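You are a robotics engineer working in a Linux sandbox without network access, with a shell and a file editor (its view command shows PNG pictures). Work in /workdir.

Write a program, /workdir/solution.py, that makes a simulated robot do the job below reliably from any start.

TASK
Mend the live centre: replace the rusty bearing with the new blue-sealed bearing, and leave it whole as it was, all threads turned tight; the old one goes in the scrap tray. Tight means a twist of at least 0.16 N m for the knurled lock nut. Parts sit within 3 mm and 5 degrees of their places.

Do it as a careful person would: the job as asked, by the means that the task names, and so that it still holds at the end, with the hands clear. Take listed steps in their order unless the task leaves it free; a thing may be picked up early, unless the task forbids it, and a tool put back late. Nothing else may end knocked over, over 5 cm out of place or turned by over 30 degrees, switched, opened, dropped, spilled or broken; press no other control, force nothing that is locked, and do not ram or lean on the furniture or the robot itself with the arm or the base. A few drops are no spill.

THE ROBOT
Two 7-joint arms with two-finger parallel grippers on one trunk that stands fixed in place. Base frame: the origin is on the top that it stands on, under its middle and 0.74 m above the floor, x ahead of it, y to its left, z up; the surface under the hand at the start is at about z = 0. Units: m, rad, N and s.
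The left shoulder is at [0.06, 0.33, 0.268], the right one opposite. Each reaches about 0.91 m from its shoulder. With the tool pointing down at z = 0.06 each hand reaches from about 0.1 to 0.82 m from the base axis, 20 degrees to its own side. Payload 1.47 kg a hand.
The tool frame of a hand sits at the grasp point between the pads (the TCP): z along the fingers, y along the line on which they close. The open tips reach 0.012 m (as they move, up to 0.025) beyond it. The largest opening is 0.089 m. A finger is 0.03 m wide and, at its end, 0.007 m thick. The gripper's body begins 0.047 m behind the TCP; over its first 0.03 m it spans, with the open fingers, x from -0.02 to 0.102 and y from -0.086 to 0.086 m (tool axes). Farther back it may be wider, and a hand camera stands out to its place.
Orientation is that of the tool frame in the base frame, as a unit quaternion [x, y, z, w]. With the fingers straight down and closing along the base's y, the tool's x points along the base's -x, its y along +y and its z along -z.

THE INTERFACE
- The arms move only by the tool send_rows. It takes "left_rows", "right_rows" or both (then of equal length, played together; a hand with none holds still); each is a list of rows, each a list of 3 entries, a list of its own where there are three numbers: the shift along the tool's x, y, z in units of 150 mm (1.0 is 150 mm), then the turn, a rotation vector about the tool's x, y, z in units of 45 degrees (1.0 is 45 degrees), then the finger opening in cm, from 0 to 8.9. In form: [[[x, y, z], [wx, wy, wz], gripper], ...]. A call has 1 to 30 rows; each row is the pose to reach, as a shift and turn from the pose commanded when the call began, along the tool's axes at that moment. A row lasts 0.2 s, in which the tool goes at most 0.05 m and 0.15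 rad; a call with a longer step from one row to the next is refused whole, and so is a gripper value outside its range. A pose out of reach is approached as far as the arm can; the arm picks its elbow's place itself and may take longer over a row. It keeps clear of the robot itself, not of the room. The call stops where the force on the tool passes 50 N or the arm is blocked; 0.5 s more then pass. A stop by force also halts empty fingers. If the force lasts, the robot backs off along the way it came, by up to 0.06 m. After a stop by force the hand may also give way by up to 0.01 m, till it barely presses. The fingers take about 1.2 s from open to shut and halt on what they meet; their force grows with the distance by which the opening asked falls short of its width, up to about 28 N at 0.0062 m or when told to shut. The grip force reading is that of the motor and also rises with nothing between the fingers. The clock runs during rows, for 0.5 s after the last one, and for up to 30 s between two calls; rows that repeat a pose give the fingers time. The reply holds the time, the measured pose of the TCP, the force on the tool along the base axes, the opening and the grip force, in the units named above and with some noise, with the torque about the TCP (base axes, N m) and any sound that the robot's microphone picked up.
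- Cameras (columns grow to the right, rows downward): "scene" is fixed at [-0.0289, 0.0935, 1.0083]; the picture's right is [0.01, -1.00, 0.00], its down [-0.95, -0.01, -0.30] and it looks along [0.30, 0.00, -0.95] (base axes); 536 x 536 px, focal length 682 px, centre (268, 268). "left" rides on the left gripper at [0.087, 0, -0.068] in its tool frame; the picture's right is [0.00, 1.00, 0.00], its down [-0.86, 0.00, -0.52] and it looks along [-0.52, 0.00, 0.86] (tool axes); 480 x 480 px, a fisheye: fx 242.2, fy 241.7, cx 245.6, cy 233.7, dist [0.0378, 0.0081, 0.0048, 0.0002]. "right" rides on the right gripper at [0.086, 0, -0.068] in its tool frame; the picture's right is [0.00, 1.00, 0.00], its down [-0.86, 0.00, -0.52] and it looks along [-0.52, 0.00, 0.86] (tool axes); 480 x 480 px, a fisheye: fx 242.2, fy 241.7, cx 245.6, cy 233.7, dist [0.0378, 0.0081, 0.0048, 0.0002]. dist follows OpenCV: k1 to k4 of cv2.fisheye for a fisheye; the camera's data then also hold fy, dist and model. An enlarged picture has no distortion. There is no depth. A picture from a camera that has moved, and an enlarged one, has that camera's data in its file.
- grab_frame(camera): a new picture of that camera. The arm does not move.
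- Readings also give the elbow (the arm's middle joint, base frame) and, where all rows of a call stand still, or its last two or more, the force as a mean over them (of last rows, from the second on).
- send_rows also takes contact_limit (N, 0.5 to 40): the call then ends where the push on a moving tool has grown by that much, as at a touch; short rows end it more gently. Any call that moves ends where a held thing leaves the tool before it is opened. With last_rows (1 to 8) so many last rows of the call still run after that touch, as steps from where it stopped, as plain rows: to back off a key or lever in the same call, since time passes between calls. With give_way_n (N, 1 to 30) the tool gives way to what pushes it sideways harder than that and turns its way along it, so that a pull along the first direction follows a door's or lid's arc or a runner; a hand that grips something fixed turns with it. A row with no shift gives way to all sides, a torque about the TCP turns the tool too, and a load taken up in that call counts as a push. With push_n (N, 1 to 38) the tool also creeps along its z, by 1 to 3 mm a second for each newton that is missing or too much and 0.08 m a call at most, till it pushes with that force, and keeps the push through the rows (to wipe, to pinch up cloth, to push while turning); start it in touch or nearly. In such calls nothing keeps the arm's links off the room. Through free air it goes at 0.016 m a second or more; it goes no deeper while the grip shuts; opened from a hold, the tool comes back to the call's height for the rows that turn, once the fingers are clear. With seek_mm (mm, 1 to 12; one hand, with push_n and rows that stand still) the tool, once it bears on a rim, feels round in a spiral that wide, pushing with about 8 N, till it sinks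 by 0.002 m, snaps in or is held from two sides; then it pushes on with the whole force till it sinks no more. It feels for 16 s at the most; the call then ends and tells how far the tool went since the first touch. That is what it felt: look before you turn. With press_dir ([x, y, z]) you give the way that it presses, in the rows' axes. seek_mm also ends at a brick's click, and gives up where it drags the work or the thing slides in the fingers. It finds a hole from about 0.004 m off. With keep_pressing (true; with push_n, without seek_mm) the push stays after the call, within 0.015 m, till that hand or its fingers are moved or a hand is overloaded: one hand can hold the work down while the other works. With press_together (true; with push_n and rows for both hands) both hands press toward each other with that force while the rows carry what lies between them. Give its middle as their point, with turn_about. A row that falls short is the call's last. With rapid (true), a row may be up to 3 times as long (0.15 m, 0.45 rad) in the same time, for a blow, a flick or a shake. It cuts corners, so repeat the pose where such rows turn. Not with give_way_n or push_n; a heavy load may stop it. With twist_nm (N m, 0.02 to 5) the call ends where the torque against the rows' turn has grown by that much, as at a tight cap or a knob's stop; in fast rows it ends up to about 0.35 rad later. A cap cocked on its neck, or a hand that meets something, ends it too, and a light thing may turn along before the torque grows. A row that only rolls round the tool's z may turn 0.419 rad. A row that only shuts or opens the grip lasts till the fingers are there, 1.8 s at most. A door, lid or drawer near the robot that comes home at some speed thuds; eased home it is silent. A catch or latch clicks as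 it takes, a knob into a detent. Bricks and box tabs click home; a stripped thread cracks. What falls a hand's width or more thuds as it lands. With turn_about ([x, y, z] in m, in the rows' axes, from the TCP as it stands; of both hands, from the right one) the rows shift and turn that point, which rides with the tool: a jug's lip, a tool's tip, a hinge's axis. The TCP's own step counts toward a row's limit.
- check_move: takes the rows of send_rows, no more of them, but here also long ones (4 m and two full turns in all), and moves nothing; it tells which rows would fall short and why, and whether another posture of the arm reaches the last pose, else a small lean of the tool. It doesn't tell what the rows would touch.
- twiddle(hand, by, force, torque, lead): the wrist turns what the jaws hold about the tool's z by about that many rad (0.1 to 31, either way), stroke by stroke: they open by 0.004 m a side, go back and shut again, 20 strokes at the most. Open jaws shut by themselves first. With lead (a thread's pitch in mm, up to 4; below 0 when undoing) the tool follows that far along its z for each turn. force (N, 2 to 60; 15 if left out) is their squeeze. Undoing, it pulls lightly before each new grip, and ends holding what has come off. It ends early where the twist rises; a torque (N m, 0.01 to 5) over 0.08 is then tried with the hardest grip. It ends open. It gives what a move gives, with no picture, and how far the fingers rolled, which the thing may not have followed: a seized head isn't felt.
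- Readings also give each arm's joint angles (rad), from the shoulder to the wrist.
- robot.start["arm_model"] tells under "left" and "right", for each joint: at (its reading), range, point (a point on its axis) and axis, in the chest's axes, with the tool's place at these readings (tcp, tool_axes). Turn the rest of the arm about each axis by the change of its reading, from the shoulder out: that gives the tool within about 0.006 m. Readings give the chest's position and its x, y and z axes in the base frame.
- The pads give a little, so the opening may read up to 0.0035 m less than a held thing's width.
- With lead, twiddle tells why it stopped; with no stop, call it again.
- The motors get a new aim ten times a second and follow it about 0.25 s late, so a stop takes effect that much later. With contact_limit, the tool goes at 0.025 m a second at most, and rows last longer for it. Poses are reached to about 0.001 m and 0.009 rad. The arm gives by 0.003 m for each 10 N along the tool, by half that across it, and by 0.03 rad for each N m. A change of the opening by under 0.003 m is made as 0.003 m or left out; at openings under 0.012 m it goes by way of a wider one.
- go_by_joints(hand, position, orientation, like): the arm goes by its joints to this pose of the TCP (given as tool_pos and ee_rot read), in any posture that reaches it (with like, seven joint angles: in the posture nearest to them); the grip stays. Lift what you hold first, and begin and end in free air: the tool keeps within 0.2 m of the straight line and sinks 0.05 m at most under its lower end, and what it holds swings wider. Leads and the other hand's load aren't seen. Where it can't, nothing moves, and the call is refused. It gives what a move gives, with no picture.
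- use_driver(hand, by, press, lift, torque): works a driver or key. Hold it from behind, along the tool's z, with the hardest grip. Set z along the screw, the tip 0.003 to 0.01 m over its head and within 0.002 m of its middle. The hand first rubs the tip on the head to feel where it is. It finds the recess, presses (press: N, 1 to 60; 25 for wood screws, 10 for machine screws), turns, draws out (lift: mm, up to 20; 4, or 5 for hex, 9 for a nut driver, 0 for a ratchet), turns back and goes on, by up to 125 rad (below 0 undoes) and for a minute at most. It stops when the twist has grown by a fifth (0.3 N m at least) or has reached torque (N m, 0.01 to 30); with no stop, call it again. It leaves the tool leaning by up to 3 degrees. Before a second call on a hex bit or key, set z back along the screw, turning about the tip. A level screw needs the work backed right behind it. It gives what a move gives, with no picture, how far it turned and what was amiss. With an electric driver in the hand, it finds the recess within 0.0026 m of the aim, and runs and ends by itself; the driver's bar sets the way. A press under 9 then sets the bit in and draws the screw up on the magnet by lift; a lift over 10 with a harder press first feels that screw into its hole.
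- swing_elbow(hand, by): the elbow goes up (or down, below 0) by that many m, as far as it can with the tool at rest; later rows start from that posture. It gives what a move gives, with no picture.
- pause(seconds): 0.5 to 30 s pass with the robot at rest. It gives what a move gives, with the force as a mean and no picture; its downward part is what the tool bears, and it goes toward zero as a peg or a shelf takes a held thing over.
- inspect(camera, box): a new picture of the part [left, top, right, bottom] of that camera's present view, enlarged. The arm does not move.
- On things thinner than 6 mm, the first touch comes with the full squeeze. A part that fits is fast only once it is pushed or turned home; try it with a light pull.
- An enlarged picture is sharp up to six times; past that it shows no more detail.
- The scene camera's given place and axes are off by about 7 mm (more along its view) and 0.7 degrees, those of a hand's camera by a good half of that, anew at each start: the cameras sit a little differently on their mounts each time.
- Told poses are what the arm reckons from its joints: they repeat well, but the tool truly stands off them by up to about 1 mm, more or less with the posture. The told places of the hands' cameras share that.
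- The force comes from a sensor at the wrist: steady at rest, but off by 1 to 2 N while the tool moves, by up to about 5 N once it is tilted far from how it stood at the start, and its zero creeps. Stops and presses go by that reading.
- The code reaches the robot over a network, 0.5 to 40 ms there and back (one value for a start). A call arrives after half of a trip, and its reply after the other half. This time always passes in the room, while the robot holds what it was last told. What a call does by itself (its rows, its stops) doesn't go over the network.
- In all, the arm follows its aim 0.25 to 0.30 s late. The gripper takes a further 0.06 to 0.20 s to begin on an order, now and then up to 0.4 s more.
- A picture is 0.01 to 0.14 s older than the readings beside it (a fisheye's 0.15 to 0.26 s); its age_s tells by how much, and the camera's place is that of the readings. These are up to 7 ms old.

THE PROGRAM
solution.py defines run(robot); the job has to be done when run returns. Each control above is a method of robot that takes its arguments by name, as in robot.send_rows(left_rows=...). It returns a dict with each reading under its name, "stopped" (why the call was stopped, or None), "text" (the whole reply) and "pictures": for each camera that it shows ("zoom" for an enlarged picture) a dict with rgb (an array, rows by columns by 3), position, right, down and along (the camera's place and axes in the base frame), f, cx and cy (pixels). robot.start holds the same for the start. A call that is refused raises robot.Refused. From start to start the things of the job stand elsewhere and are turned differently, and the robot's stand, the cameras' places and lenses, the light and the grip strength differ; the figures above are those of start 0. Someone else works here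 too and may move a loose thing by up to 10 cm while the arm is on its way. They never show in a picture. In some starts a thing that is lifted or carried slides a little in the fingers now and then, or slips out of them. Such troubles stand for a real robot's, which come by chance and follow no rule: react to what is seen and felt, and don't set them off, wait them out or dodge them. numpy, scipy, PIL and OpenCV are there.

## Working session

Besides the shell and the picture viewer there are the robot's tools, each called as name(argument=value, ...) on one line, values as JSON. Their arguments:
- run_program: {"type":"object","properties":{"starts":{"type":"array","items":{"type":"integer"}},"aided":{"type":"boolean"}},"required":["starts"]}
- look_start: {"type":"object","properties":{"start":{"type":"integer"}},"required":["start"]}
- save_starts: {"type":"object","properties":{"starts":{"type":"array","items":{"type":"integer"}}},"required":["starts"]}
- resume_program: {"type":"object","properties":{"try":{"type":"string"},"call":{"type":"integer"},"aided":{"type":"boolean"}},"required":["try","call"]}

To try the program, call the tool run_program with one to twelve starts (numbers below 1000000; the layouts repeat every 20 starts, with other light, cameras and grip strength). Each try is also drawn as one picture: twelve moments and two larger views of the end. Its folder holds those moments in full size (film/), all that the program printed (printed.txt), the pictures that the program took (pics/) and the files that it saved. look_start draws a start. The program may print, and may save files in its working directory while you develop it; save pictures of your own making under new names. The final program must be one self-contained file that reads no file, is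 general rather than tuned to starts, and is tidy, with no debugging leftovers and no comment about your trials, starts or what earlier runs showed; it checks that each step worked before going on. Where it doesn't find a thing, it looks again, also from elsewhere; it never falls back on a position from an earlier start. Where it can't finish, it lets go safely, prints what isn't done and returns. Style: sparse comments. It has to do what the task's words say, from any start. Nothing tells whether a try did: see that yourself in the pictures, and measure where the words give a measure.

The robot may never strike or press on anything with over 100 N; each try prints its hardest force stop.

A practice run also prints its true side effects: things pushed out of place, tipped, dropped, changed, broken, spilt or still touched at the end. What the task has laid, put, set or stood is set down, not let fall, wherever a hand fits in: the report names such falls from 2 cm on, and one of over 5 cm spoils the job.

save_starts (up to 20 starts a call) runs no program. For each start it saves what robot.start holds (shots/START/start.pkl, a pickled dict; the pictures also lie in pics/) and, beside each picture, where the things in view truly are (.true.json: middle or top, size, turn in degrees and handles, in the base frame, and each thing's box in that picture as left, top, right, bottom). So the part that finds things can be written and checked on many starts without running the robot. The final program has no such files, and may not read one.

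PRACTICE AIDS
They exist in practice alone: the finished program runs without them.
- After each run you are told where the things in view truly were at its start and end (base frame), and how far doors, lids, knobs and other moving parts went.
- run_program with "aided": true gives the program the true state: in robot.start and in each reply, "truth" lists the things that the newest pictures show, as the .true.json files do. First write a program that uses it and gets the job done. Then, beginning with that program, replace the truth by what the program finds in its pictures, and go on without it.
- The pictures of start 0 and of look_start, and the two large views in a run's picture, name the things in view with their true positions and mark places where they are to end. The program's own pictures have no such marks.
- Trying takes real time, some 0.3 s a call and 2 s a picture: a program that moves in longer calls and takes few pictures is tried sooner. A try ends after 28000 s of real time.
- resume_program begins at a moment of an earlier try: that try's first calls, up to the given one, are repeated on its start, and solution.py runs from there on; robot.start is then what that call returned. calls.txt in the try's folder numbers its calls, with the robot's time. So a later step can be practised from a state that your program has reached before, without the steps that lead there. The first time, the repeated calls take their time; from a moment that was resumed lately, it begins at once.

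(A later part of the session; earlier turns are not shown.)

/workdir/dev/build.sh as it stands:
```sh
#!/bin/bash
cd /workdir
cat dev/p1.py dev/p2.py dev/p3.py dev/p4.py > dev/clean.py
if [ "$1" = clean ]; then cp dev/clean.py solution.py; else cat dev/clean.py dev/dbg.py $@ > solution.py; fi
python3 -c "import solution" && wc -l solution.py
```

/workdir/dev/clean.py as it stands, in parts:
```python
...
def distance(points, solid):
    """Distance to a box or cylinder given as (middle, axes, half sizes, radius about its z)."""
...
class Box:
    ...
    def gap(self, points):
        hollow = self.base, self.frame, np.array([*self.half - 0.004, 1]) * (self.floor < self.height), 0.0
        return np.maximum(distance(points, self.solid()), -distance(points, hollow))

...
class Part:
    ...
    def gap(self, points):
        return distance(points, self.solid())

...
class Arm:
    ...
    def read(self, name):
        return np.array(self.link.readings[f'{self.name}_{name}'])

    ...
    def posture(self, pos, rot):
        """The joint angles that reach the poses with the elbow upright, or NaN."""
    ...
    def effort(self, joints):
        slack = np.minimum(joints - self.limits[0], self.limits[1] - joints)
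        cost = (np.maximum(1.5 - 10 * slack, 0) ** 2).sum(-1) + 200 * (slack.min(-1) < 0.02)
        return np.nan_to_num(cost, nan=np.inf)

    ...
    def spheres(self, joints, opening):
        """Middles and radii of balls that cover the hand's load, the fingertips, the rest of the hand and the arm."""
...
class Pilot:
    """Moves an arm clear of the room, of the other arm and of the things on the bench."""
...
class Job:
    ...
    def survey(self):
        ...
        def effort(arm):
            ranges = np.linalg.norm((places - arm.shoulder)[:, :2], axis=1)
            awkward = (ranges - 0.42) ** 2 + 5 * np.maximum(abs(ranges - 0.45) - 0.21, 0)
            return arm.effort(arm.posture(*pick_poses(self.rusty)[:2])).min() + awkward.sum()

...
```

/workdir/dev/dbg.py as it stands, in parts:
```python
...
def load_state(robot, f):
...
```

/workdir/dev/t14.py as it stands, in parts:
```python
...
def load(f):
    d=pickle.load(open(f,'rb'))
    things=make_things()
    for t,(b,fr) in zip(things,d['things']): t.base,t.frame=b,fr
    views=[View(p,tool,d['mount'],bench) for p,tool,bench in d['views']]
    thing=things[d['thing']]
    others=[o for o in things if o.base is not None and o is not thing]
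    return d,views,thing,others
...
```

View /workdir/dev/o.png

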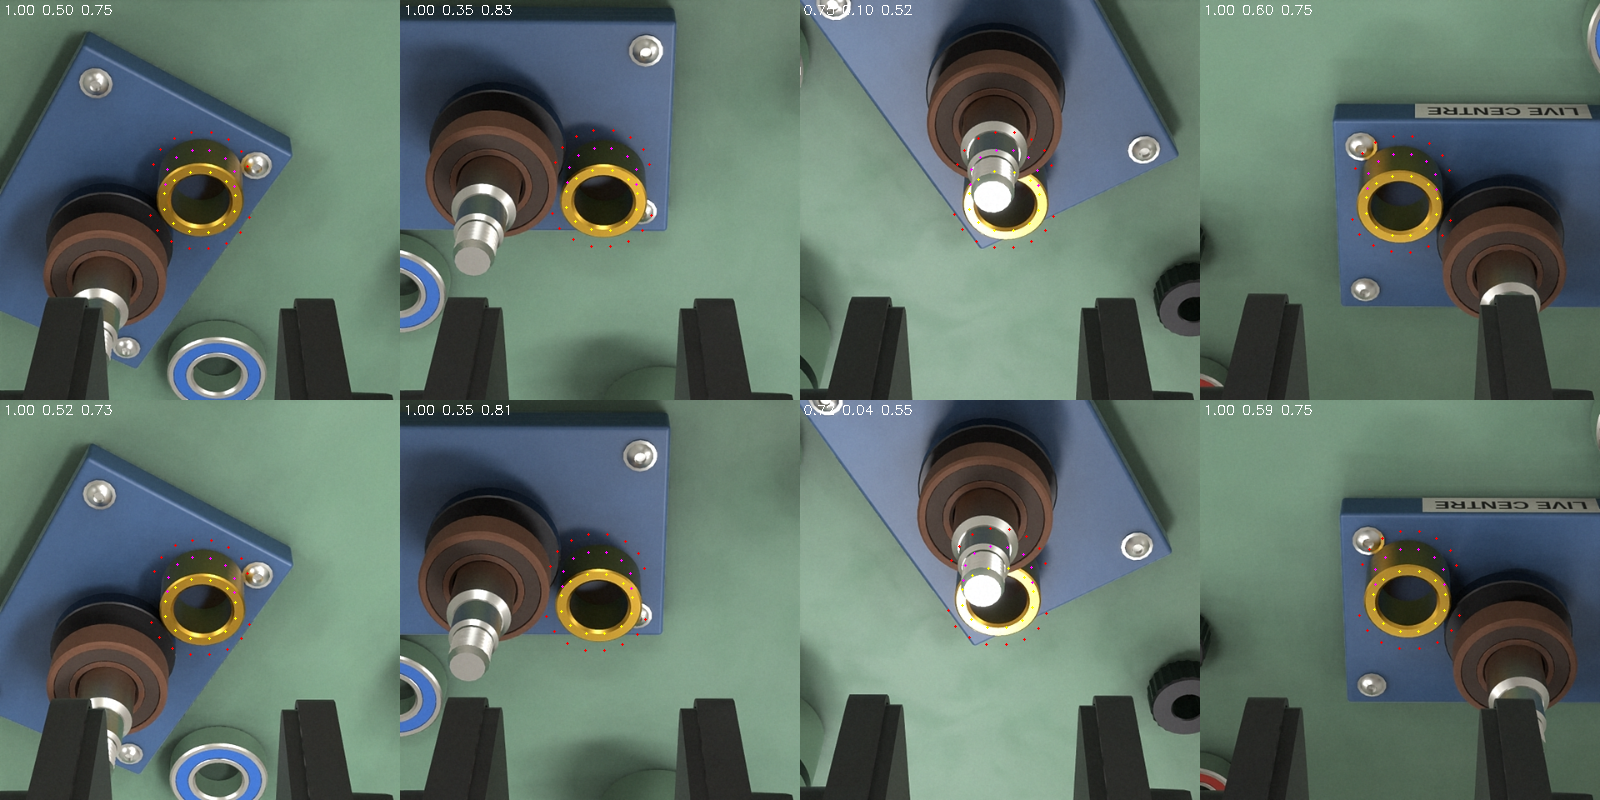

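```bash
cd /workdir; ls runs/024_start81/state* | tr '\n' ' '; ls runs/024_start94/state* | tr '\n' ' '; cat > dev/t22.py <<'E'
import sys,os
sys.path.insert(0,'/workdir'); os.chdir('/tmp')
exec(open('/workdir/dev/clean.py').read()+open('/workdir/dev/dbg.py').read())
print=_print
class R:
    start={}
    Refused=Exception
j=load_state(R(),'/workdir/runs/%s/state_%s.pkl'%tuple(sys.argv[1:3]))
arm=j.arm; pilot=j.pilot
print('at',arm.pos,arm.read('joint angles'),arm.held and arm.held.name,[ (t.name,t.base) for t in j.things]); print('walls',j.room.walls)
def blame(joints,opening,spare=()):
    middles,radii=arm.spheres(joints,opening)
    things=[t for t in j.things if t.base is not None and t not in (arm.held,*spare)]
    obs={'other':pilot.other.gap(middles),**{t.name:t.gap(middles) for t in things},**{'solid%d'%k:distance(middles,s) for k,s in enumerate(j.room.solids)},
         **{'wall%d'%k:o-middles@w-0.08 for k,(w,o) in enumerate(j.room.walls)}}
    room=j.room.gap(middles); obs['cells']=np.where(room<np.min([v for k,v in obs.items() if k[:4] in('soli','wall')],0)-1e-9,room,9)
    out=[]
    for k,v in obs.items():
        for s in np.nonzero(v-radii<0.01)[0]: out.append('%s:s%d:%.0f'%(k,s,1000*(v[s]-radii[s])))
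    return ' '.join(out)+' effort %.1f'%arm.effort(joints)
def hover(self, places, rots, lift, opening, extra=0.0, spare=()):
    behind = places - lift * rots[:, :, 2]
    joints = arm.posture(behind, rots)
    a,b=self.cost(places, rots, opening, spare), self.strain(joints, opening, spare)
    cost = a+b + extra
    cost = cost + 0.1 * np.nan_to_num(abs(joints - arm.read('joint angles')).max(-1))
    ex=extra+0*cost
    for k in np.argsort(cost)[:int(sys.argv[4]) if len(sys.argv)>4 else 6]:
        print('%.2f (%.1f %.1f %.1f)'%(cost[k],a[k],b[k],ex[k]),places[k],'pitch %.2f'%np.arcsin(rots[k][2,0]),joints[k].round(2),'|',blame(arm.posture(places[k],rots[k]),opening,spare))
    k=np.argmin(cost); pos,rot=behind[k],rots[k]
    for height in (0, 0.17, 0.2, 0.25, 0.33, 0.42):
        stops = [(np.append(at[:2], height), axes) for at, axes in ((arm.pos, arm.rot), (pos, rot)) if at[2] < height - 0.01] + [(pos, rot)]
        js = [arm.read('joint angles'), *[arm.posture(*stop) for stop in stops]]
        path = np.concatenate([np.linspace(*leg, 30) for leg in zip(js, js[1:])])
        strain = self.strain(path, arm.opening)
        print(height,'max %.2f mean %.2f'%(strain.max(),strain.mean()),np.argmax(strain),blame(path[np.argmax(strain)],arm.opening))
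    sys.exit()
Pilot.hover=hover
exec(sys.argv[3])
E
dev/build.sh; python3 dev/t22.py 024_start81 372 "j.slide_on(arm.held)"; python3 dev/t22.py 024_start94 295 "arm.opening=0.06; j.hover_to_pick(j.blue)" 10
```

```text
runs/024_start81/state_105.pkl runs/024_start81/state_142.pkl runs/024_start81/state_153.pkl runs/024_start81/state_204.pkl runs/024_start81/state_215.pkl runs/024_start81/state_222.pkl runs/024_start81/state_229.pkl runs/024_start81/state_236.pkl runs/024_start81/state_243.pkl runs/024_start81/state_26.pkl runs/024_start81/state_290.pkl runs/024_start81/state_301.pkl runs/024_start81/state_315.pkl runs/024_start81/state_32.pkl runs/024_start81/state_326.pkl runs/024_start81/state_359.pkl runs/024_start81/state_372.pkl runs/024_start81/state_39.pkl runs/024_start81/state_92.pkl runs/024_start81/state_99.pkl runs/024_start94/state_117.pkl runs/024_start94/state_129.pkl runs/024_start94/state_170.pkl runs/024_start94/state_20.pkl runs/024_start94/state_225.pkl runs/024_start94/state_237.pkl runs/024_start94/state_244.pkl runs/024_start94/state_250.pkl runs/024_start94/state_258.pkl runs/024_start94/state_26.pkl runs/024_start94/state_265.pkl runs/024_start94/state_272.pkl runs/024_start94/state_279.pkl runs/024_start94/state_295.pkl runs/024_start94/state_326.pkl runs/024_start94/state_33.pkl runs/024_start94/state_337.pkl runs/024_start94/state_357.pkl runs/024_start94/state_379.pkl runs/024_start94/state_419.pkl runs/024_start94/state_431.pkl runs/024_start94/state_456.pkl runs/024_start94/state_474.pkl runs/024_start94/state_86.pkl 1406 solution.py
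at [0.2433 0.2893 0.141 ] [ 1.049  0.71   0.344  1.319 -0.243  1.152 -0.553] spacer [('plate', array([0.2597, 0.1602, 0.    ])), ('scrap tray', array([ 0.2599, -0.1393,  0.    ])), ('spindle', array([0.2597, 0.1602, 0.    ])), ('cone head', array([0.1329, 0.0629, 0.    ])), ('lock nut', array([0.2767, 0.0313, 0.    ])), ('red bearing', array([ 0.3324, -0.0153,  0.    ])), ('spacer', array([0.2433, 0.2893, 0.    ])), ('rusty bearing', array([ 0.2597, -0.14  ,  0.004 ])), ('blue bearing', array([0.2597, 0.1602, 0.0363]))]
walls [(array([-0.0022,  1.    ,  0.    ]), np.float64(0.7776250817159323)), (array([ 0.0022, -1.    , -0.    ]), np.float64(1.0820137419514604)), (array([ 1.    ,  0.0022, -0.    ]), np.float64(0.7901977879836983))]
0.06 (0.0 0.0 0.0) [0.2597 0.1602 0.074 ] pitch 0.00 [ 1.18  0.29  0.    1.93  0.    0.92 -0.78] |  effort 0.0
0.06 (0.0 0.0 0.0) [0.2597 0.1602 0.074 ] pitch 0.00 [ 1.18  0.29  0.    1.93  0.    0.92 -0.39] |  effort 0.0
0.06 (0.0 0.0 0.0) [0.2597 0.1602 0.074 ] pitch 0.00 [1.18 0.29 0.   1.93 0.   0.92 0.01] |  effort 0.0
0.06 (0.0 0.0 0.0) [0.2597 0.1602 0.074 ] pitch 0.00 [ 1.18  0.29  0.    1.93  0.    0.92 -1.17] |  effort 0.0
0.10 (0.0 0.0 0.0) [0.2597 0.1602 0.074 ] pitch 0.00 [1.18 0.29 0.   1.93 0.   0.92 0.4 ] |  effort 0.0
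0.10 (0.0 0.0 0.0) [0.2597 0.1602 0.074 ] pitch 0.00 [ 1.18  0.29  0.    1.93  0.    0.92 -1.57] |  effort 0.0
0 max 2.60 mean 1.16 10 other:s12:-4 effort 0.0
0.17 max 2.00 mean 0.52 29 other:s7:2 other:s12:2 effort 0.0
0.2 max 2.12 mean 0.55 29 other:s7:2 other:s12:2 effort 0.0
0.25 max 0.61 mean 0.13 0 other:s7:7 other:s12:6 effort 0.0
0.33 max inf mean inf 0  effort inf
0.42 max inf mean inf 0  effort inf
at [ 0.3525 -0.2685  0.1373] [ 0.22  -0.471 -0.012  2.768 -0.009  0.841 -0.574] None [('plate', array([ 0.1413, -0.0569,  0.    ])), ('scrap tray', array([ 0.3521, -0.2684,  0.    ])), ('spindle', array([ 0.1413, -0.0569,  0.    ])), ('cone head', array([ 0.2677, -0.1546,  0.    ])), ('lock nut', array([-0.1363, -0.0934,  0.    ])), ('red bearing', array([-0.1174, -0.164 ,  0.    ])), ('spacer', array([-0.0342, -0.1296,  0.    ])), ('rusty bearing', array([ 0.3526, -0.2687,  0.004 ])), ('blue bearing', array([0.0416, 0.1394, 0.    ]))]
walls [(array([-0.714 ,  0.7002,  0.    ]), np.float64(0.4716446652583153)), (array([ 0.714 , -0.7002, -0.    ]), np.float64(1.433379446139217)), (array([ 0.7002,  0.714 , -0.    ]), np.float64(0.5876752487718429))]
53.34 (41.8 3.0 8.4) [0.0434 0.1349 0.0281] pitch 0.85 [ 1.45 -0.19 -0.    2.79  2.11  0.45 -2.52] | other:s18:-13 other:s19:-35 solid2:s7:7 solid2:s13:3 solid2:s14:-21 cells:s9:8 cells:s10:-1 effort 0.0
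53.72 (40.9 4.9 7.7) [0.0457 0.1294 0.0281] pitch 0.85 [ 1.43 -0.21 -0.    2.81  2.09  0.45 -2.51] | other:s18:-11 other:s19:-31 solid2:s7:1 solid2:s13:-0 solid2:s14:-22 cells:s9:4 cells:s10:-3 effort 0.0
53.90 (42.9 1.7 9.0) [0.0415 0.1396 0.0281] pitch 0.85 [ 1.45 -0.17 -0.    2.78  2.12  0.44 -2.52] | other:s18:-15 other:s19:-38 solid2:s13:7 solid2:s14:-18 cells:s10:0 effort 0.0
55.94 (40.1 7.2 8.4) [0.048  0.1239 0.0281] pitch 0.85 [ 1.42 -0.23 -0.    2.83  2.08  0.46 -2.5 ] | other:s18:-8 other:s19:-27 solid0:s6:9 solid2:s7:-4 solid2:s13:-3 solid2:s14:-22 cells:s9:0 cells:s10:-4 effort 0.0
56.80 (39.6 8.0 9.0) [0.0499 0.1192 0.0281] pitch 0.85 [ 1.41 -0.24 -0.    2.85  2.06  0.46 -2.5 ] | other:s18:-6 other:s19:-24 solid0:s6:5 solid0:s7:9 solid2:s7:-9 solid2:s13:-4 solid2:s14:-21 cells:s9:-3 cells:s10:-5 effort 0.0
64.13 (54.7 0.9 8.4) [0.0489 0.1217 0.0291] pitch 0.70 [ 1.55 -0.24 -0.    2.77  1.74  0.27 -2.07] | other:s18:-30 other:s19:-39 solid2:s7:2 solid2:s13:-8 solid2:s14:-7 cells:s9:3 cells:s10:-1 effort 0.0
65.43 (56.3 1.1 7.8) [0.047  0.1263 0.0291] pitch 0.70 [ 1.56 -0.22 -0.    2.75  1.75  0.26 -2.08] | other:s18:-31 other:s19:-42 solid2:s7:7 solid2:s13:-5 solid2:s14:-5 cells:s9:5 cells:s10:0 effort 0.0
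69.26 (58.1 2.6 8.4) [0.0489 0.1217 0.0291] pitch -0.70 [ 1.55 -0.24 -0.    2.77  1.74  0.27  1.07] | other:s18:-30 other:s19:-39 plate:s12:-10 solid2:s10:2 solid2:s11:-5 solid2:s14:-7 cells:s6:3 cells:s7:-1 effort 0.0
69.96 (47.9 14.1 7.8) [0.0536 0.1275 0.0295] pitch 0.55 [ 1.35 -0.12 -0.    2.59  0.96  0.57 -1.81] | other:s18:-27 other:s19:-41 cells:s10:-2 cells:s13:2 cells:s15:7 cells:s16:-1 effort 0.0
70.30 (59.6 2.8 7.8) [0.047  0.1263 0.0291] pitch -0.70 [ 1.56 -0.22 -0.    2.75  1.75  0.26  1.07] | other:s18:-31 other:s19:-42 plate:s12:-7 solid2:s10:7 solid2:s11:-4 solid2:s14:-5 cells:s6:5 cells:s7:0 effort 0.0
0 max 129.92 mean 41.28 18 cells:s0:-16 cells:s1:6 cells:s2:-27 cells:s3:5 cells:s4:-37 cells:s5:2 cells:s7:10 cells:s8:-22 cells:s9:-18 cells:s10:-3 cells:s11:-22 cells:s12:-56 effort 0.0
0.17 max 61.50 mean 8.27 50 cells:s0:0 cells:s2:-12 cells:s4:-14 cells:s8:-30 cells:s9:-25 cells:s10:-21 cells:s11:-12 cells:s12:5 effort 0.0
0.2 max 84.20 mean 5.83 51 cells:s2:-20 cells:s4:-19 cells:s8:-43 cells:s9:-39 cells:s10:-16 effort 0.0
0.25 max 57.69 mean 4.08 50 cells:s2:-28 cells:s4:-24 cells:s8:-38 cells:s9:-7 effort 0.0
0.33 max 148.50 mean 13.84 59 other:s6:-20 other:s7:-41 other:s10:3 other:s11:-45 other:s12:-60 other:s14:-31 other:s15:-12 other:s17:5 effort 0.0
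0.42 max 546.03 mean 64.57 59 other:s0:-16 other:s1:-33 other:s3:-39 other:s5:-65 other:s6:-96 other:s7:-92 other:s8:-3 other:s9:-5 other:s10:-29 other:s11:-63 other:s12:-77 other:s13:-29 other:s14:-42 other:s15:-4 effort 0.0/workdir/dev/t22.py:27: RuntimeWarning: invalid value encountered in multiply
  ex=extra+0*cost
```

View /workdir/runs/024_start94/film.png

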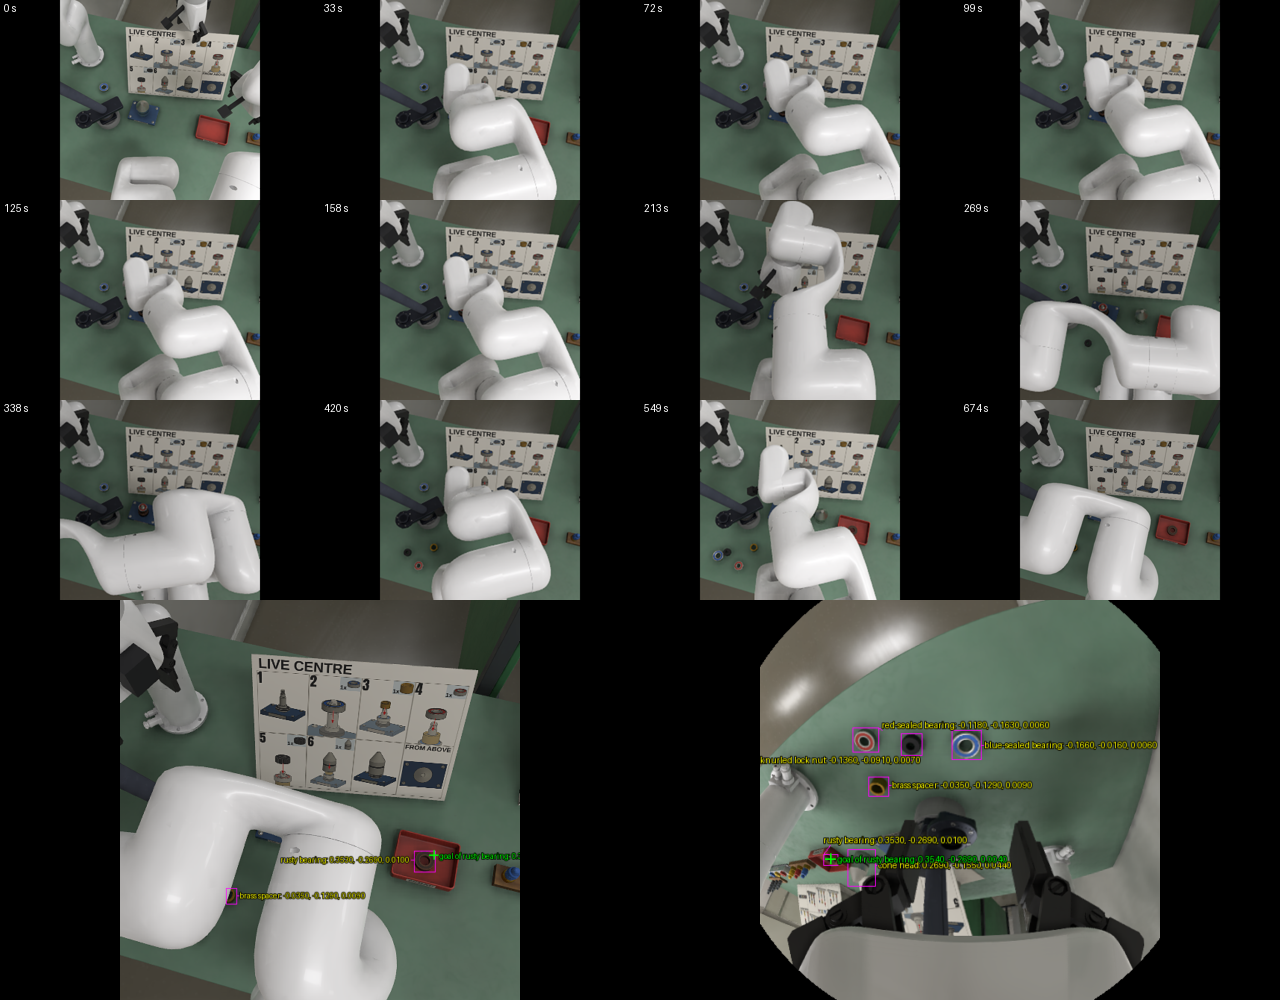

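```bash
cd /workdir; head -40 runs/024_start94/log.txt | cut -c1-220; python3 dev/t22.py 024_start94 295 "o=pilot.other; print(o.name,o.read('joint angles'),o.chain(o.read('joint angles'))[:3], o.read('elbow'), o.read('tool_pos'))"; python3 dev/t22.py 024_start94 20 "o=pilot.other; print(o.name,o.read('joint angles'),o.chain(o.read('joint angles'))[:3], o.read('elbow'), o.read('tool_pos')); print(o.limits)"
```

```text
   spot plate True 
   spot scrap tray True est [ 0.355  -0.2588  0.    ] true [0.354, -0.269, 0.014] tilt 0 z [0.0, 0.028] @0 err [ 1.  10.2  0. ]
   spot blue bearing True est [0.0187 0.1362 0.    ] true [0.044, 0.141, 0.006] tilt 0 z [0.0, 0.012] @0 err [-25.3  -4.8   0. ]
      #1 2.2 go_b p=[0.3896, 0.0363, 0.4198] yaw=-180 tilt=0.2 F=[-0.1, 0.0, -0.2] Tz=-0.010 w=0.0888  
      #2 4.2 go_b p=[0.0013, 0.0055, 0.4801] yaw=112 tilt=0.1 F=[0.2, -0.2, 0.1] Tz=-0.010 w=0.0888  
   hover left [0.0013 0.0052 0.48  ] strain 3.10 q [ 1.714 -0.365  0.026  1.663  0.009  1.841 -2.583]
      #4 8.2 go_b p=[0.2131, 0.0544, 0.3397] yaw=50 tilt=0.2 F=[0.0, -0.2, 0.1] Tz=0.000 w=0.0888  
      #7 10.0 go_b p=[0.268, -0.0617, 0.3397] yaw=-0 tilt=0.3 F=[0.0, 0.1, 0.3] Tz=0.000 w=0.0888  
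      #10 11.9 go_b p=[0.2137, -0.1767, 0.3398] yaw=-50 tilt=0.2 F=[0.0, 0.1, 0.4] Tz=0.000 w=0.0888  
   spot plate True 
   spot scrap tray True est [ 0.3575 -0.2675  0.    ] true [0.354, -0.269, 0.014] tilt 0 z [0.0, 0.028] @12 err [3.5 1.5 0. ]
   spot blue bearing True est [0.0475 0.14   0.    ] true [0.044, 0.141, 0.006] tilt 0 z [0.0, 0.012] @12 err [ 3.5 -1.   0. ]
      #13 14.6 go_b p=[0.1449, -0.0565, 0.1691] yaw=-72 tilt=0.1 F=[0.1, -0.2, 0.2] Tz=0.010 w=0.0888  
      #16 16.1 go_b p=[0.1453, -0.0561, 0.2504] yaw=-72 tilt=0.3 F=[0.0, -0.1, -0.1] Tz=0.010 w=0.0888  
      #17 22.4 go_b p=[0.1453, -0.0564, 0.2503] yaw=-144 tilt=0.2 F=[0.1, -0.2, 0.1] Tz=0.000 w=0.0888  
      #18 23.4 go_b p=[0.1453, -0.0561, 0.1699] yaw=-144 tilt=0.2 F=[-0.1, 0.0, 0.1] Tz=0.010 w=0.0888  
   share 0.81
   mount 0.8080815367705395 [-0.0002 -0.0007 -0.0013  0.01   -0.0007 -0.0083] [ 0.1407 -0.0572  0.    ]
   spot scrap tray True est [ 0.3532 -0.2647  0.    ] true [0.354, -0.269, 0.014] tilt 0 z [0.0, 0.028] @23 err [-0.8  4.3  0. ]
   spot blue bearing True est [0.0416 0.1394 0.    ] true [0.044, 0.141, 0.006] tilt 0 z [0.0, 0.012] @23 err [-2.4 -1.6  0. ]
   calibrated right None [-0.0002 -0.0007 -0.0013  0.01   -0.0007 -0.0083] est [ 0.1407 -0.0572  0.032 ] true [0.141, -0.057, 0.076] tilt 0 z [0.032, 0.121] @23 err [-0.3 -0.2  0.5] walls [(([-0.71,  0.7 ,  0.  ]), (0.61
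>> put_by cone head t=23 #20
>> pull_off cone head t=23 #20
      #21 26.3 send1 p=[0.1451, -0.056, 0.17] yaw=-144 tilt=0.2 F=[0.1, -0.1, 0.3] Tz=0.000 w=0.0680  
      #22 27.2 go_b p=[0.1405, -0.057, 0.1617] yaw=-135 tilt=0.1 F=[-0.1, 0.2, 0.1] Tz=0.000 w=0.0680  
   hover right [ 0.1407 -0.0572  0.162 ] strain 0.27 q [ 1.288 -0.578 -0.005  2.761 -0.002  0.958 -2.644]
      #24 33.1 send27 p=[0.1405, -0.0575, 0.0818] yaw=-135 tilt=0.1 F=[0.0, -0.1, 0.1] Tz=0.010 w=0.0680 {'contact_limit': 5} 
      #25 34.7 send2 p=[0.1405, -0.0575, 0.0819] yaw=-135 tilt=0.1 F=[-0.2, -0.1, 0.2] Tz=0.010 w=0.0520  
      #26 38.6 send17 p=[0.1407, -0.0577, 0.162] yaw=-135 tilt=0.1 F=[-0.1, 0.0, -6.0] Tz=0.000 w=0.0520  
>> park cone head t=39 #26
      #27 40.2 go_b p=[0.2681, -0.155, 0.162] yaw=-180 tilt=0.2 F=[0.4, 0.1, -5.8] Tz=0.010 w=0.0520  
   hover right [ 0.2677 -0.1546  0.162 ] strain 0.00 q [ 0.721 -0.635 -0.023  2.796 -0.014  0.983 -2.433]
   PEEK  cone head true-expected (tool axes, mm) [-0.9 -0.   0.5] tilt 0 z [0.112, 0.2] @40
      #30 41.6 send3 p=[0.2678, -0.1543, 0.0761] yaw=-180 tilt=0.1 F=[0.1, -0.1, -5.7] Tz=-0.010 w=0.0520  
      #31 44.4 send11 p=[0.2673, -0.1548, 0.0501] yaw=-180 tilt=0.0 F=[0.1, 0.0, -5.7] Tz=0.010 w=0.0520 {'contact_limit': 4} stopped in row 11 (right hand): the force on the tool change
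      #32 45.7 send2 p=[0.2673, -0.1548, 0.05] yaw=-180 tilt=0.0 F=[-0.1, 0.0, 0.0] Tz=0.010 w=0.0656  
      #33 47.9 send8 p=[0.2676, -0.1545, 0.1616] yaw=-180 tilt=0.0 F=[0.1, -0.1, 0.1] Tz=0.010 w=0.0656  
>> put_by lock nut t=48 #33
>> unscrew  t=48 #33
      #34 49.2 send1 p=[0.2676, -0.1545, 0.1615] yaw=-180 tilt=0.0 F=[0.0, -0.1, 0.1] Tz=0.000 w=0.0436  
at [ 0.3525 -0.2685  0.1373] [ 0.22  -0.471 -0.012  2.768 -0.009  0.841 -0.574] None [('plate', array([ 0.1413, -0.0569,  0.    ])), ('scrap tray', array([ 0.3521, -0.2684,  0.    ])), ('spindle', array([ 0.1413, -0.0569,  0.    ])), ('cone head', array([ 0.2677, -0.1546,  0.    ])), ('lock nut', array([-0.1363, -0.0934,  0.    ])), ('red bearing', array([-0.1174, -0.164 ,  0.    ])), ('spacer', array([-0.0342, -0.1296,  0.    ])), ('rusty bearing', array([ 0.3526, -0.2687,  0.004 ])), ('blue bearing', array([0.0416, 0.1394, 0.    ]))]
walls [(array([-0.714 ,  0.7002,  0.    ]), np.float64(0.4716446652583153)), (array([ 0.714 , -0.7002, -0.    ]), np.float64(1.433379446139217)), (array([ 0.7002,  0.714 , -0.    ]), np.float64(0.5876752487718429))]
left [ 1.709 -0.365  0.028  1.663  0.01   1.843 -2.581] (array([0.0663, 0.3851, 0.5604]), array([0.0141, 0.0806, 0.7273]), array([0.0015, 0.0055, 0.4805])) [0.066  0.3849 0.5608] [0.0012 0.0055 0.48  ]
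at [ 0.145  -0.0563  0.17  ] [ 1.278 -0.579 -0.01   2.737 -0.003  0.988 -2.498] None [('plate', array([ 0.1407, -0.0572,  0.    ])), ('scrap tray', array([ 0.3532, -0.2647,  0.    ])), ('spindle', array([ 0.1407, -0.0572,  0.    ])), ('cone head', array([ 0.1407, -0.0572,  0.032 ])), ('lock nut', array([ 0.1407, -0.0572,  0.077 ])), ('red bearing', array([ 0.1407, -0.0572,  0.066 ])), ('spacer', array([ 0.1407, -0.0572,  0.048 ])), ('rusty bearing', array([ 0.1407, -0.0572,  0.036 ])), ('blue bearing', array([0.0416, 0.1394, 0.    ]))]
walls [(array([-0.714 ,  0.7002,  0.    ]), np.float64(0.4716446652583153)), (array([ 0.714 , -0.7002, -0.    ]), np.float64(1.433379446139217)), (array([ 0.7002,  0.714 , -0.    ]), np.float64(0.5876752487718429))]
left [ 1.712 -0.365  0.026  1.663  0.009  1.843 -2.581] (array([0.0666, 0.3851, 0.5604]), array([0.0141, 0.0806, 0.7273]), array([0.0016, 0.0055, 0.4805])) [0.0662 0.3852 0.5607] [0.0012 0.0055 0.48  ]
[[-3.0543 -2.0246 -3.0543 -0.0524 -3.0543 -1.6581 -3.0543]
 [ 3.0543  2.0595  3.0543  3.1591  3.0543  3.1067  3.0543]]
```

View /workdir/runs/024_start94/room.png

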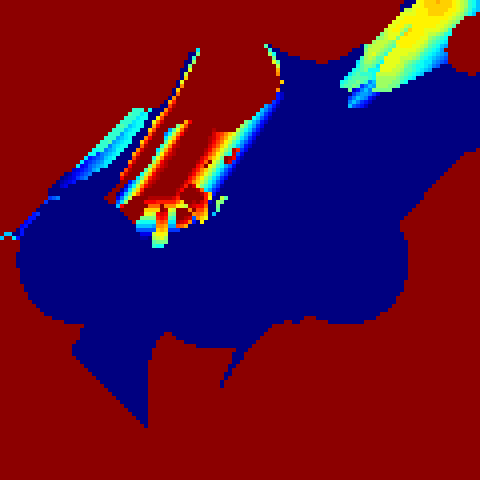

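View /workdir/runs/024_start94/film/00_0s.png

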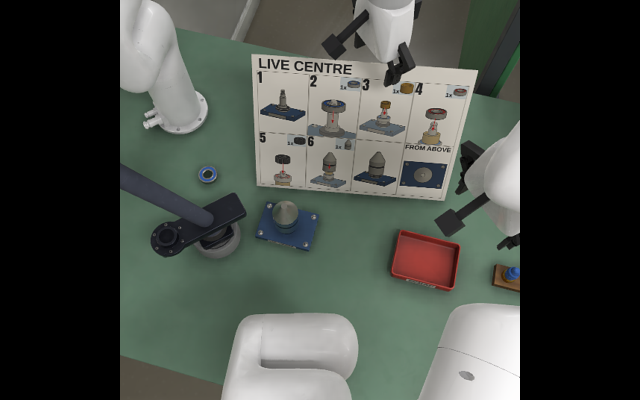

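save_starts(starts=[34,54,74,94,114,134,81,84,85,87,88,90,98])

```text
shots/34: start.pkl, pics/000_scene.true.json, pics/000_right.true.json, pics/000_left.true.json
shots/54: start.pkl, pics/000_scene.true.json, pics/000_right.true.json, pics/000_left.true.json
shots/74: start.pkl, pics/000_scene.true.json, pics/000_right.true.json, pics/000_left.true.json
shots/94: start.pkl, pics/000_scene.true.json, pics/000_right.true.json, pics/000_left.true.json
shots/114: start.pkl, pics/000_scene.true.json, pics/000_right.true.json, pics/000_left.true.json
shots/134: start.pkl, pics/000_scene.true.json, pics/000_right.true.json, pics/000_left.true.json
shots/81: start.pkl, pics/000_scene.true.json, pics/000_right.true.json, pics/000_left.true.json
shots/84: start.pkl, pics/000_scene.true.json, pics/000_right.true.json, pics/000_left.true.json
shots/85: start.pkl, pics/000_scene.true.json, pics/000_right.true.json, pics/000_left.true.json
shots/87: start.pkl, pics/000_scene.true.json, pics/000_right.true.json, pics/000_left.true.json
shots/88: start.pkl, pics/000_scene.true.json, pics/000_right.true.json, pics/000_left.true.json
shots/90: start.pkl, pics/000_scene.true.json, pics/000_right.true.json, pics/000_left.true.json
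shots/98: start.pkl, pics/000_scene.true.json, pics/000_right.true.json, pics/000_left.true.json
```

```bash
cd /workdir; ls shots | tr '\n' ' '; cat > dev/t23.py <<'E'
import sys,os,pickle
sys.path.insert(0,'/workdir'); os.chdir('/tmp')
exec(open('/workdir/dev/clean.py').read())
np.set_printoptions(precision=2, suppress=True, linewidth=250)
class Stop(Exception): pass
def blame(self,joints):
    arm=self.arm
    middles,radii=arm.spheres(joints,arm.opening)
    obs={'other':self.other.gap(middles),**{'solid%d'%k:distance(middles,s) for k,s in enumerate(self.room.solids)},
         **{'wall%d'%k:o-middles@w-0.08 for k,(w,o) in enumerate(self.room.walls)}}
    return ' '.join('%s:%.0f'%(k,1000*(v-radii).min()) for k,v in obs.items() if (v-radii).min()<0.01)
def hover(self, places, rots, lift, opening, extra=0.0, spare=()):
    arm=self.arm
    joints = arm.posture(places, rots)
    a=self.strain(joints, opening, spare)
    cost = 2*a + extra + 0.1 * np.nan_to_num(abs(joints - arm.read('joint angles')).max(-1))
    k=np.argmin(cost)
    print(S,'idle',arm.name,'from',arm.pos,'to',places[k],'cost %.1f (%.1f %.1f)'%(cost[k],a[k],extra[k]),joints[k],blame(self,joints[k]),'plate',J.plate.base[:2],'walls',[round(float(o-w@arm.shoulder),2) for w,o in self.room.walls])
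    if len(sys.argv)==2:
        for p in np.unique(places.round(3),axis=0):
            m=np.nonzero(abs(places-p).max(1)<0.002)[0]; k=m[np.argmin(cost[m])]
            print('   ',p,'cost %.1f (%.1f %.1f)'%(cost[k],a[k],extra[k]),blame(self,joints[k]))
    raise Stop
Pilot.hover=hover
for S in sys.argv[1:]:
    class R:
        start=pickle.load(open('/workdir/shots/%s/start.pkl'%S,'rb'))
        Refused=Exception
    J=Job(R())
    try: J.survey()
    except Stop: pass
    except AttributeError: print(S,'plate not seen at first')
E
python3 dev/t23.py 94; python3 dev/t23.py $(ls shots | sort -n)
```

```text
0 1 10 11 114 12 13 134 14 15 16 17 18 19 2 3 34 4 5 54 6 7 74 8 81 84 85 87 88 9 90 94 98 94 idle left from [0.39 0.04 0.3 ] to [0.   0.01 0.48] cost 19.4 (3.1 13.0) [ 1.75 -0.36 -0.    1.66 -0.    1.84 -2.57] wall0:-6 plate [ 0.12 -0.06] walls [0.19, 1.66, 0.32]
    [0.   0.01 0.48] cost 19.4 (3.1 13.0) wall0:-6
    [0.   0.66 0.48] cost 15375.8 (7687.4 0.9) wall0:-241 wall2:-7
    [0.08 0.   0.48] cost 27.5 (7.3 12.8) wall0:-15
    [0.08 0.66 0.48] cost 9014.7 (4506.8 0.9) wall0:-191 wall2:-73
    [0.16 0.02 0.48] cost 33.6 (11.3 10.4) wall0:-22
    [0.16 0.64 0.48] cost 3941.8 (1970.4 0.9) wall0:-123 wall2:-118
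    [0.24 0.05 0.48] cost 35.2 (13.8 7.2) wall0:-25
    [0.24 0.61 0.48] cost 3843.0 (1920.8 0.9) wall0:-75 wall2:-136
    [0.3  0.1  0.48] cost 32.3 (13.8 4.4) wall0:-25
    [0.3  0.56 0.48] cost 4970.2 (2484.4 0.9) wall0:9 wall2:-149
    [0.35 0.17 0.48] cost 25.5 (11.4 2.5) wall0:-22
    [0.35 0.49 0.48] cost 4456.8 (2227.9 0.9) wall2:-145
    [0.38 0.25 0.48] cost 31.3 (14.8 1.6) wall0:-15 wall2:-12
    [0.38 0.41 0.48] cost 2706.6 (1352.7 1.0) wall0:6 wall2:-119
    [0.39 0.33 0.48] cost 782.9 (390.8 1.2) wall0:-6 wall2:-74
0 idle right from [0.39 0.03 0.34] to [ 0.38 -0.41  0.48] cost 3.2 (0.0 3.1) [-0.25 -0.36 -0.    1.66  0.    1.84 -1.43]  plate [0.28 0.16] walls [1.1, 0.24, 0.75]
1 idle left from [0.37 0.43 0.32] to [0.3  0.55 0.48] cost 1.9 (0.0 1.8) [-0.75 -0.36 -0.    1.66 -0.    1.84  1.61]  plate [0.26 0.17] walls [0.43, 0.93, 0.73]
2 idle right from [0.46 0.01 0.32] to [ 0.39 -0.33  0.48] cost 0.1 (0.0 0.0) [ 0.   -0.36 -0.    1.66  0.    1.84 -2.36]  plate [0.2  0.51] walls [1.43, 0.19, 0.68]
3 idle right from [0.46 0.01 0.34] to [ 0.38 -0.41  0.48] cost 3.1 (0.0 3.0) [-0.25 -0.36 -0.    1.66  0.    1.84 -1.82]  plate [0.27 0.16] walls [1.1, 0.24, 0.74]
4 idle left from [0.38 0.37 0.34] to [0.24 0.61 0.48] cost 1.9 (0.0 1.4) [-1.   -0.36 -0.    1.66 -0.    1.84 -2.18]  plate [0.26 0.15] walls [0.43, 0.93, 0.73]
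5 idle left from [0.37 0.12 0.38] to [0.38 0.41 0.48] cost 2.3 (0.0 2.1) [-0.25 -0.36 -0.    1.66 -0.    1.84  0.14]  plate [ 0.21 -0.  ] walls [0.28, 1.18, 0.68]
6 idle right from [ 0.37 -0.13  0.36] to [ 0.3  -0.55  0.48] cost 3.8 (0.0 3.6) [-0.75 -0.36 -0.    1.66  0.    1.84 -0.36]  plate [0.21 0.01] walls [0.95, 0.41, 0.68]
7 idle right from [0.32 0.04 0.39] to [ 0.38 -0.25  0.48] cost 0.1 (0.0 0.0) [ 0.25 -0.36 -0.    1.66  0.    1.84 -2.5 ]  plate [0.21 0.51] walls [1.45, 0.39, 0.68]
8 idle left from [ 0.39 -0.06  0.33] to [0.39 0.33 0.48] cost 1.4 (0.0 1.4) [-0.   -0.36 -0.    1.66 -0.    1.84 -2.75]  plate [ 0.22 -0.1 ] walls [0.18, 1.38, 0.69]
9 idle right from [0.32 0.04 0.38] to [ 0.38 -0.25  0.48] cost 0.1 (0.0 0.0) [ 0.25 -0.36 -0.    1.66  0.    1.84 -2.5 ]  plate [0.23 0.5 ] walls [1.46, 0.4, 0.7]
10 idle right from [0.31 0.06 0.4 ] to [ 0.38 -0.25  0.48] cost 0.1 (0.0 0.0) [ 0.25 -0.36 -0.    1.66  0.    1.84 -2.5 ]  plate [0.21 0.52] walls [1.44, 0.38, 0.68]
11 idle right from [0.32 0.04 0.39] to [ 0.35 -0.49  0.48] cost 1.9 (0.0 1.7) [-0.5  -0.36 -0.    1.66  0.    1.84 -0.11]  plate [0.26 0.16] walls [1.1, 0.34, 0.74]
12 idle right from [ 0.37 -0.5   0.36] to [ 0.   -0.65  0.48] cost 2.4 (0.0 2.3) [-1.75 -0.36 -0.    1.66  0.    1.84  1.  ]  plate [ 0.21 -0.09] walls [0.84, 0.99, 0.68]
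13 idle right from [ 0.46 -0.02  0.32] to [ 0.38 -0.41  0.48] cost 3.4 (0.0 3.3) [-0.25 -0.36 -0.    1.66  0.    1.84 -1.82]  plate [0.26 0.15] walls [1.09, 0.25, 0.73]
14 idle left from [0.46 0.03 0.34] to [0.38 0.25 0.48] cost 2.2 (0.0 2.1) [ 0.25 -0.36 -0.    1.66 -0.    1.84 -1.71]  plate [ 0.14 -0.06] walls [0.28, 1.68, 0.34]
15 idle right from [0.39 0.05 0.35] to [ 0.38 -0.25  0.48] cost 0.1 (0.0 0.0) [ 0.25 -0.36 -0.    1.66  0.    1.84 -2.5 ]  plate [0.2  0.51] walls [1.45, 0.25, 0.67]
16 idle right from [ 0.46 -0.01  0.35] to [ 0.35 -0.49  0.48] cost 1.9 (0.0 1.8) [-0.5  -0.36 -0.    1.66  0.    1.84 -1.68]  plate [0.26 0.15] walls [1.07, 0.36, 0.81]
17 idle right from [0.39 0.   0.39] to [ 0.38 -0.25  0.48] cost 0.0 (0.0 0.0) [ 0.25 -0.36 -0.    1.66  0.    1.84 -2.5 ]  plate [0.21 0.5 ] walls [1.44, 0.4, 0.68]
18 idle right from [0.32 0.03 0.4 ] to [ 0.3  -0.55  0.48] cost 1.4 (0.3 0.7) [-0.75 -0.36 -0.    1.66  0.    1.84 -2.71] wall1:7 plate [0.27 0.17] walls [1.09, 0.37, 0.74]
19 idle right from [0.32 0.03 0.4 ] to [ 0.38 -0.25  0.48] cost 0.1 (0.0 0.0) [ 0.25 -0.36 -0.    1.66  0.    1.84 -2.5 ]  plate [0.21 0.51] walls [1.45, 0.39, 0.68]
34 idle left from [ 0.39 -0.02  0.38] to [0.   0.01 0.48] cost 20.6 (3.8 13.0) [ 1.75 -0.36 -0.    1.66 -0.    1.84 -2.57] wall0:-7 plate [ 0.12 -0.07] walls [0.18, 1.63, 0.26]
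54 idle left from [0.32 0.04 0.37] to [0.   0.01 0.48] cost 20.5 (3.8 12.8) [ 1.75 -0.36 -0.    1.66 -0.    1.84 -2.57] wall0:-7 plate [ 0.15 -0.06] walls [0.18, 1.64, 0.29]
74 idle left from [ 0.46 -0.01  0.3 ] to [0.24 0.61 0.48] cost 1.1 (0.0 1.0) [-1.   -0.36 -0.    1.66 -0.    1.84 -1.79]  plate [ 0.15 -0.07] walls [0.19, 1.54, 0.87]
81 idle left from [0.38 0.51 0.3 ] to [0.3  0.56 0.48] cost 1.5 (0.0 1.5) [-0.75 -0.36 -0.    1.66 -0.    1.84  2.  ]  plate [0.26 0.15] walls [0.43, 1.03, 0.73]
84 idle left from [0.38 0.34 0.4 ] to [0.24 0.61 0.48] cost 1.9 (0.1 1.5) [-1.   -0.36 -0.    1.66 -0.    1.84 -2.18] wall0:9 plate [0.27 0.17] walls [0.43, 0.87, 0.74]
85 idle left from [0.37 0.12 0.39] to [0.38 0.41 0.48] cost 2.3 (0.0 2.0) [-0.25 -0.36 -0.    1.66 -0.    1.84  0.14]  plate [ 0.2  -0.01] walls [0.28, 1.16, 0.67]
87 idle right from [0.39 0.03 0.36] to [ 0.38 -0.25  0.48] cost 0.1 (0.0 0.0) [ 0.25 -0.36 -0.    1.66  0.    1.84 -2.5 ]  plate [0.21 0.51] walls [1.45, 0.37, 0.68]
88 idle left from [ 0.39 -0.05  0.31] to [0.39 0.33 0.48] cost 1.2 (0.0 1.1) [-0.   -0.36 -0.    1.66 -0.    1.84 -2.36]  plate [ 0.2 -0.1] walls [0.2, 1.66, 0.67]
90 idle right from [0.39 0.05 0.33] to [ 0.38 -0.25  0.48] cost 0.1 (0.0 0.0) [ 0.25 -0.36 -0.    1.66  0.    1.84 -2.5 ]  plate [0.22 0.52] walls [1.46, 0.38, 0.7]
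94 idle left from [0.39 0.04 0.3 ] to [0.   0.01 0.48] cost 19.4 (3.1 13.0) [ 1.75 -0.36 -0.    1.66 -0.    1.84 -2.57] wall0:-6 plate [ 0.12 -0.06] walls [0.19, 1.66, 0.32]
98 idle right from [0.39 0.02 0.37] to [ 0.38 -0.41  0.48] cost 2.3 (0.0 2.0) [-0.25 -0.36 -0.    1.66  0.    1.84  0.54]  plate [0.25 0.18] walls [1.12, 0.28, 0.72]
114 idle left from [0.32 0.03 0.41] to [0.38 0.25 0.48] cost 14.3 (6.1 2.0) [ 0.25 -0.36 -0.    1.66 -0.    1.84 -1.71] wall0:-12 wall2:8 plate [ 0.14 -0.06] walls [0.19, 1.66, 0.34]
134 idle left from [0.39 0.01 0.4 ] to [0.   0.01 0.48] cost 27.8 (7.5 12.8) [ 1.75 -0.36 -0.    1.66 -0.    1.84 -2.18] wall0:-15 plate [ 0.14 -0.04] walls [0.18, 1.69, 0.35]
```

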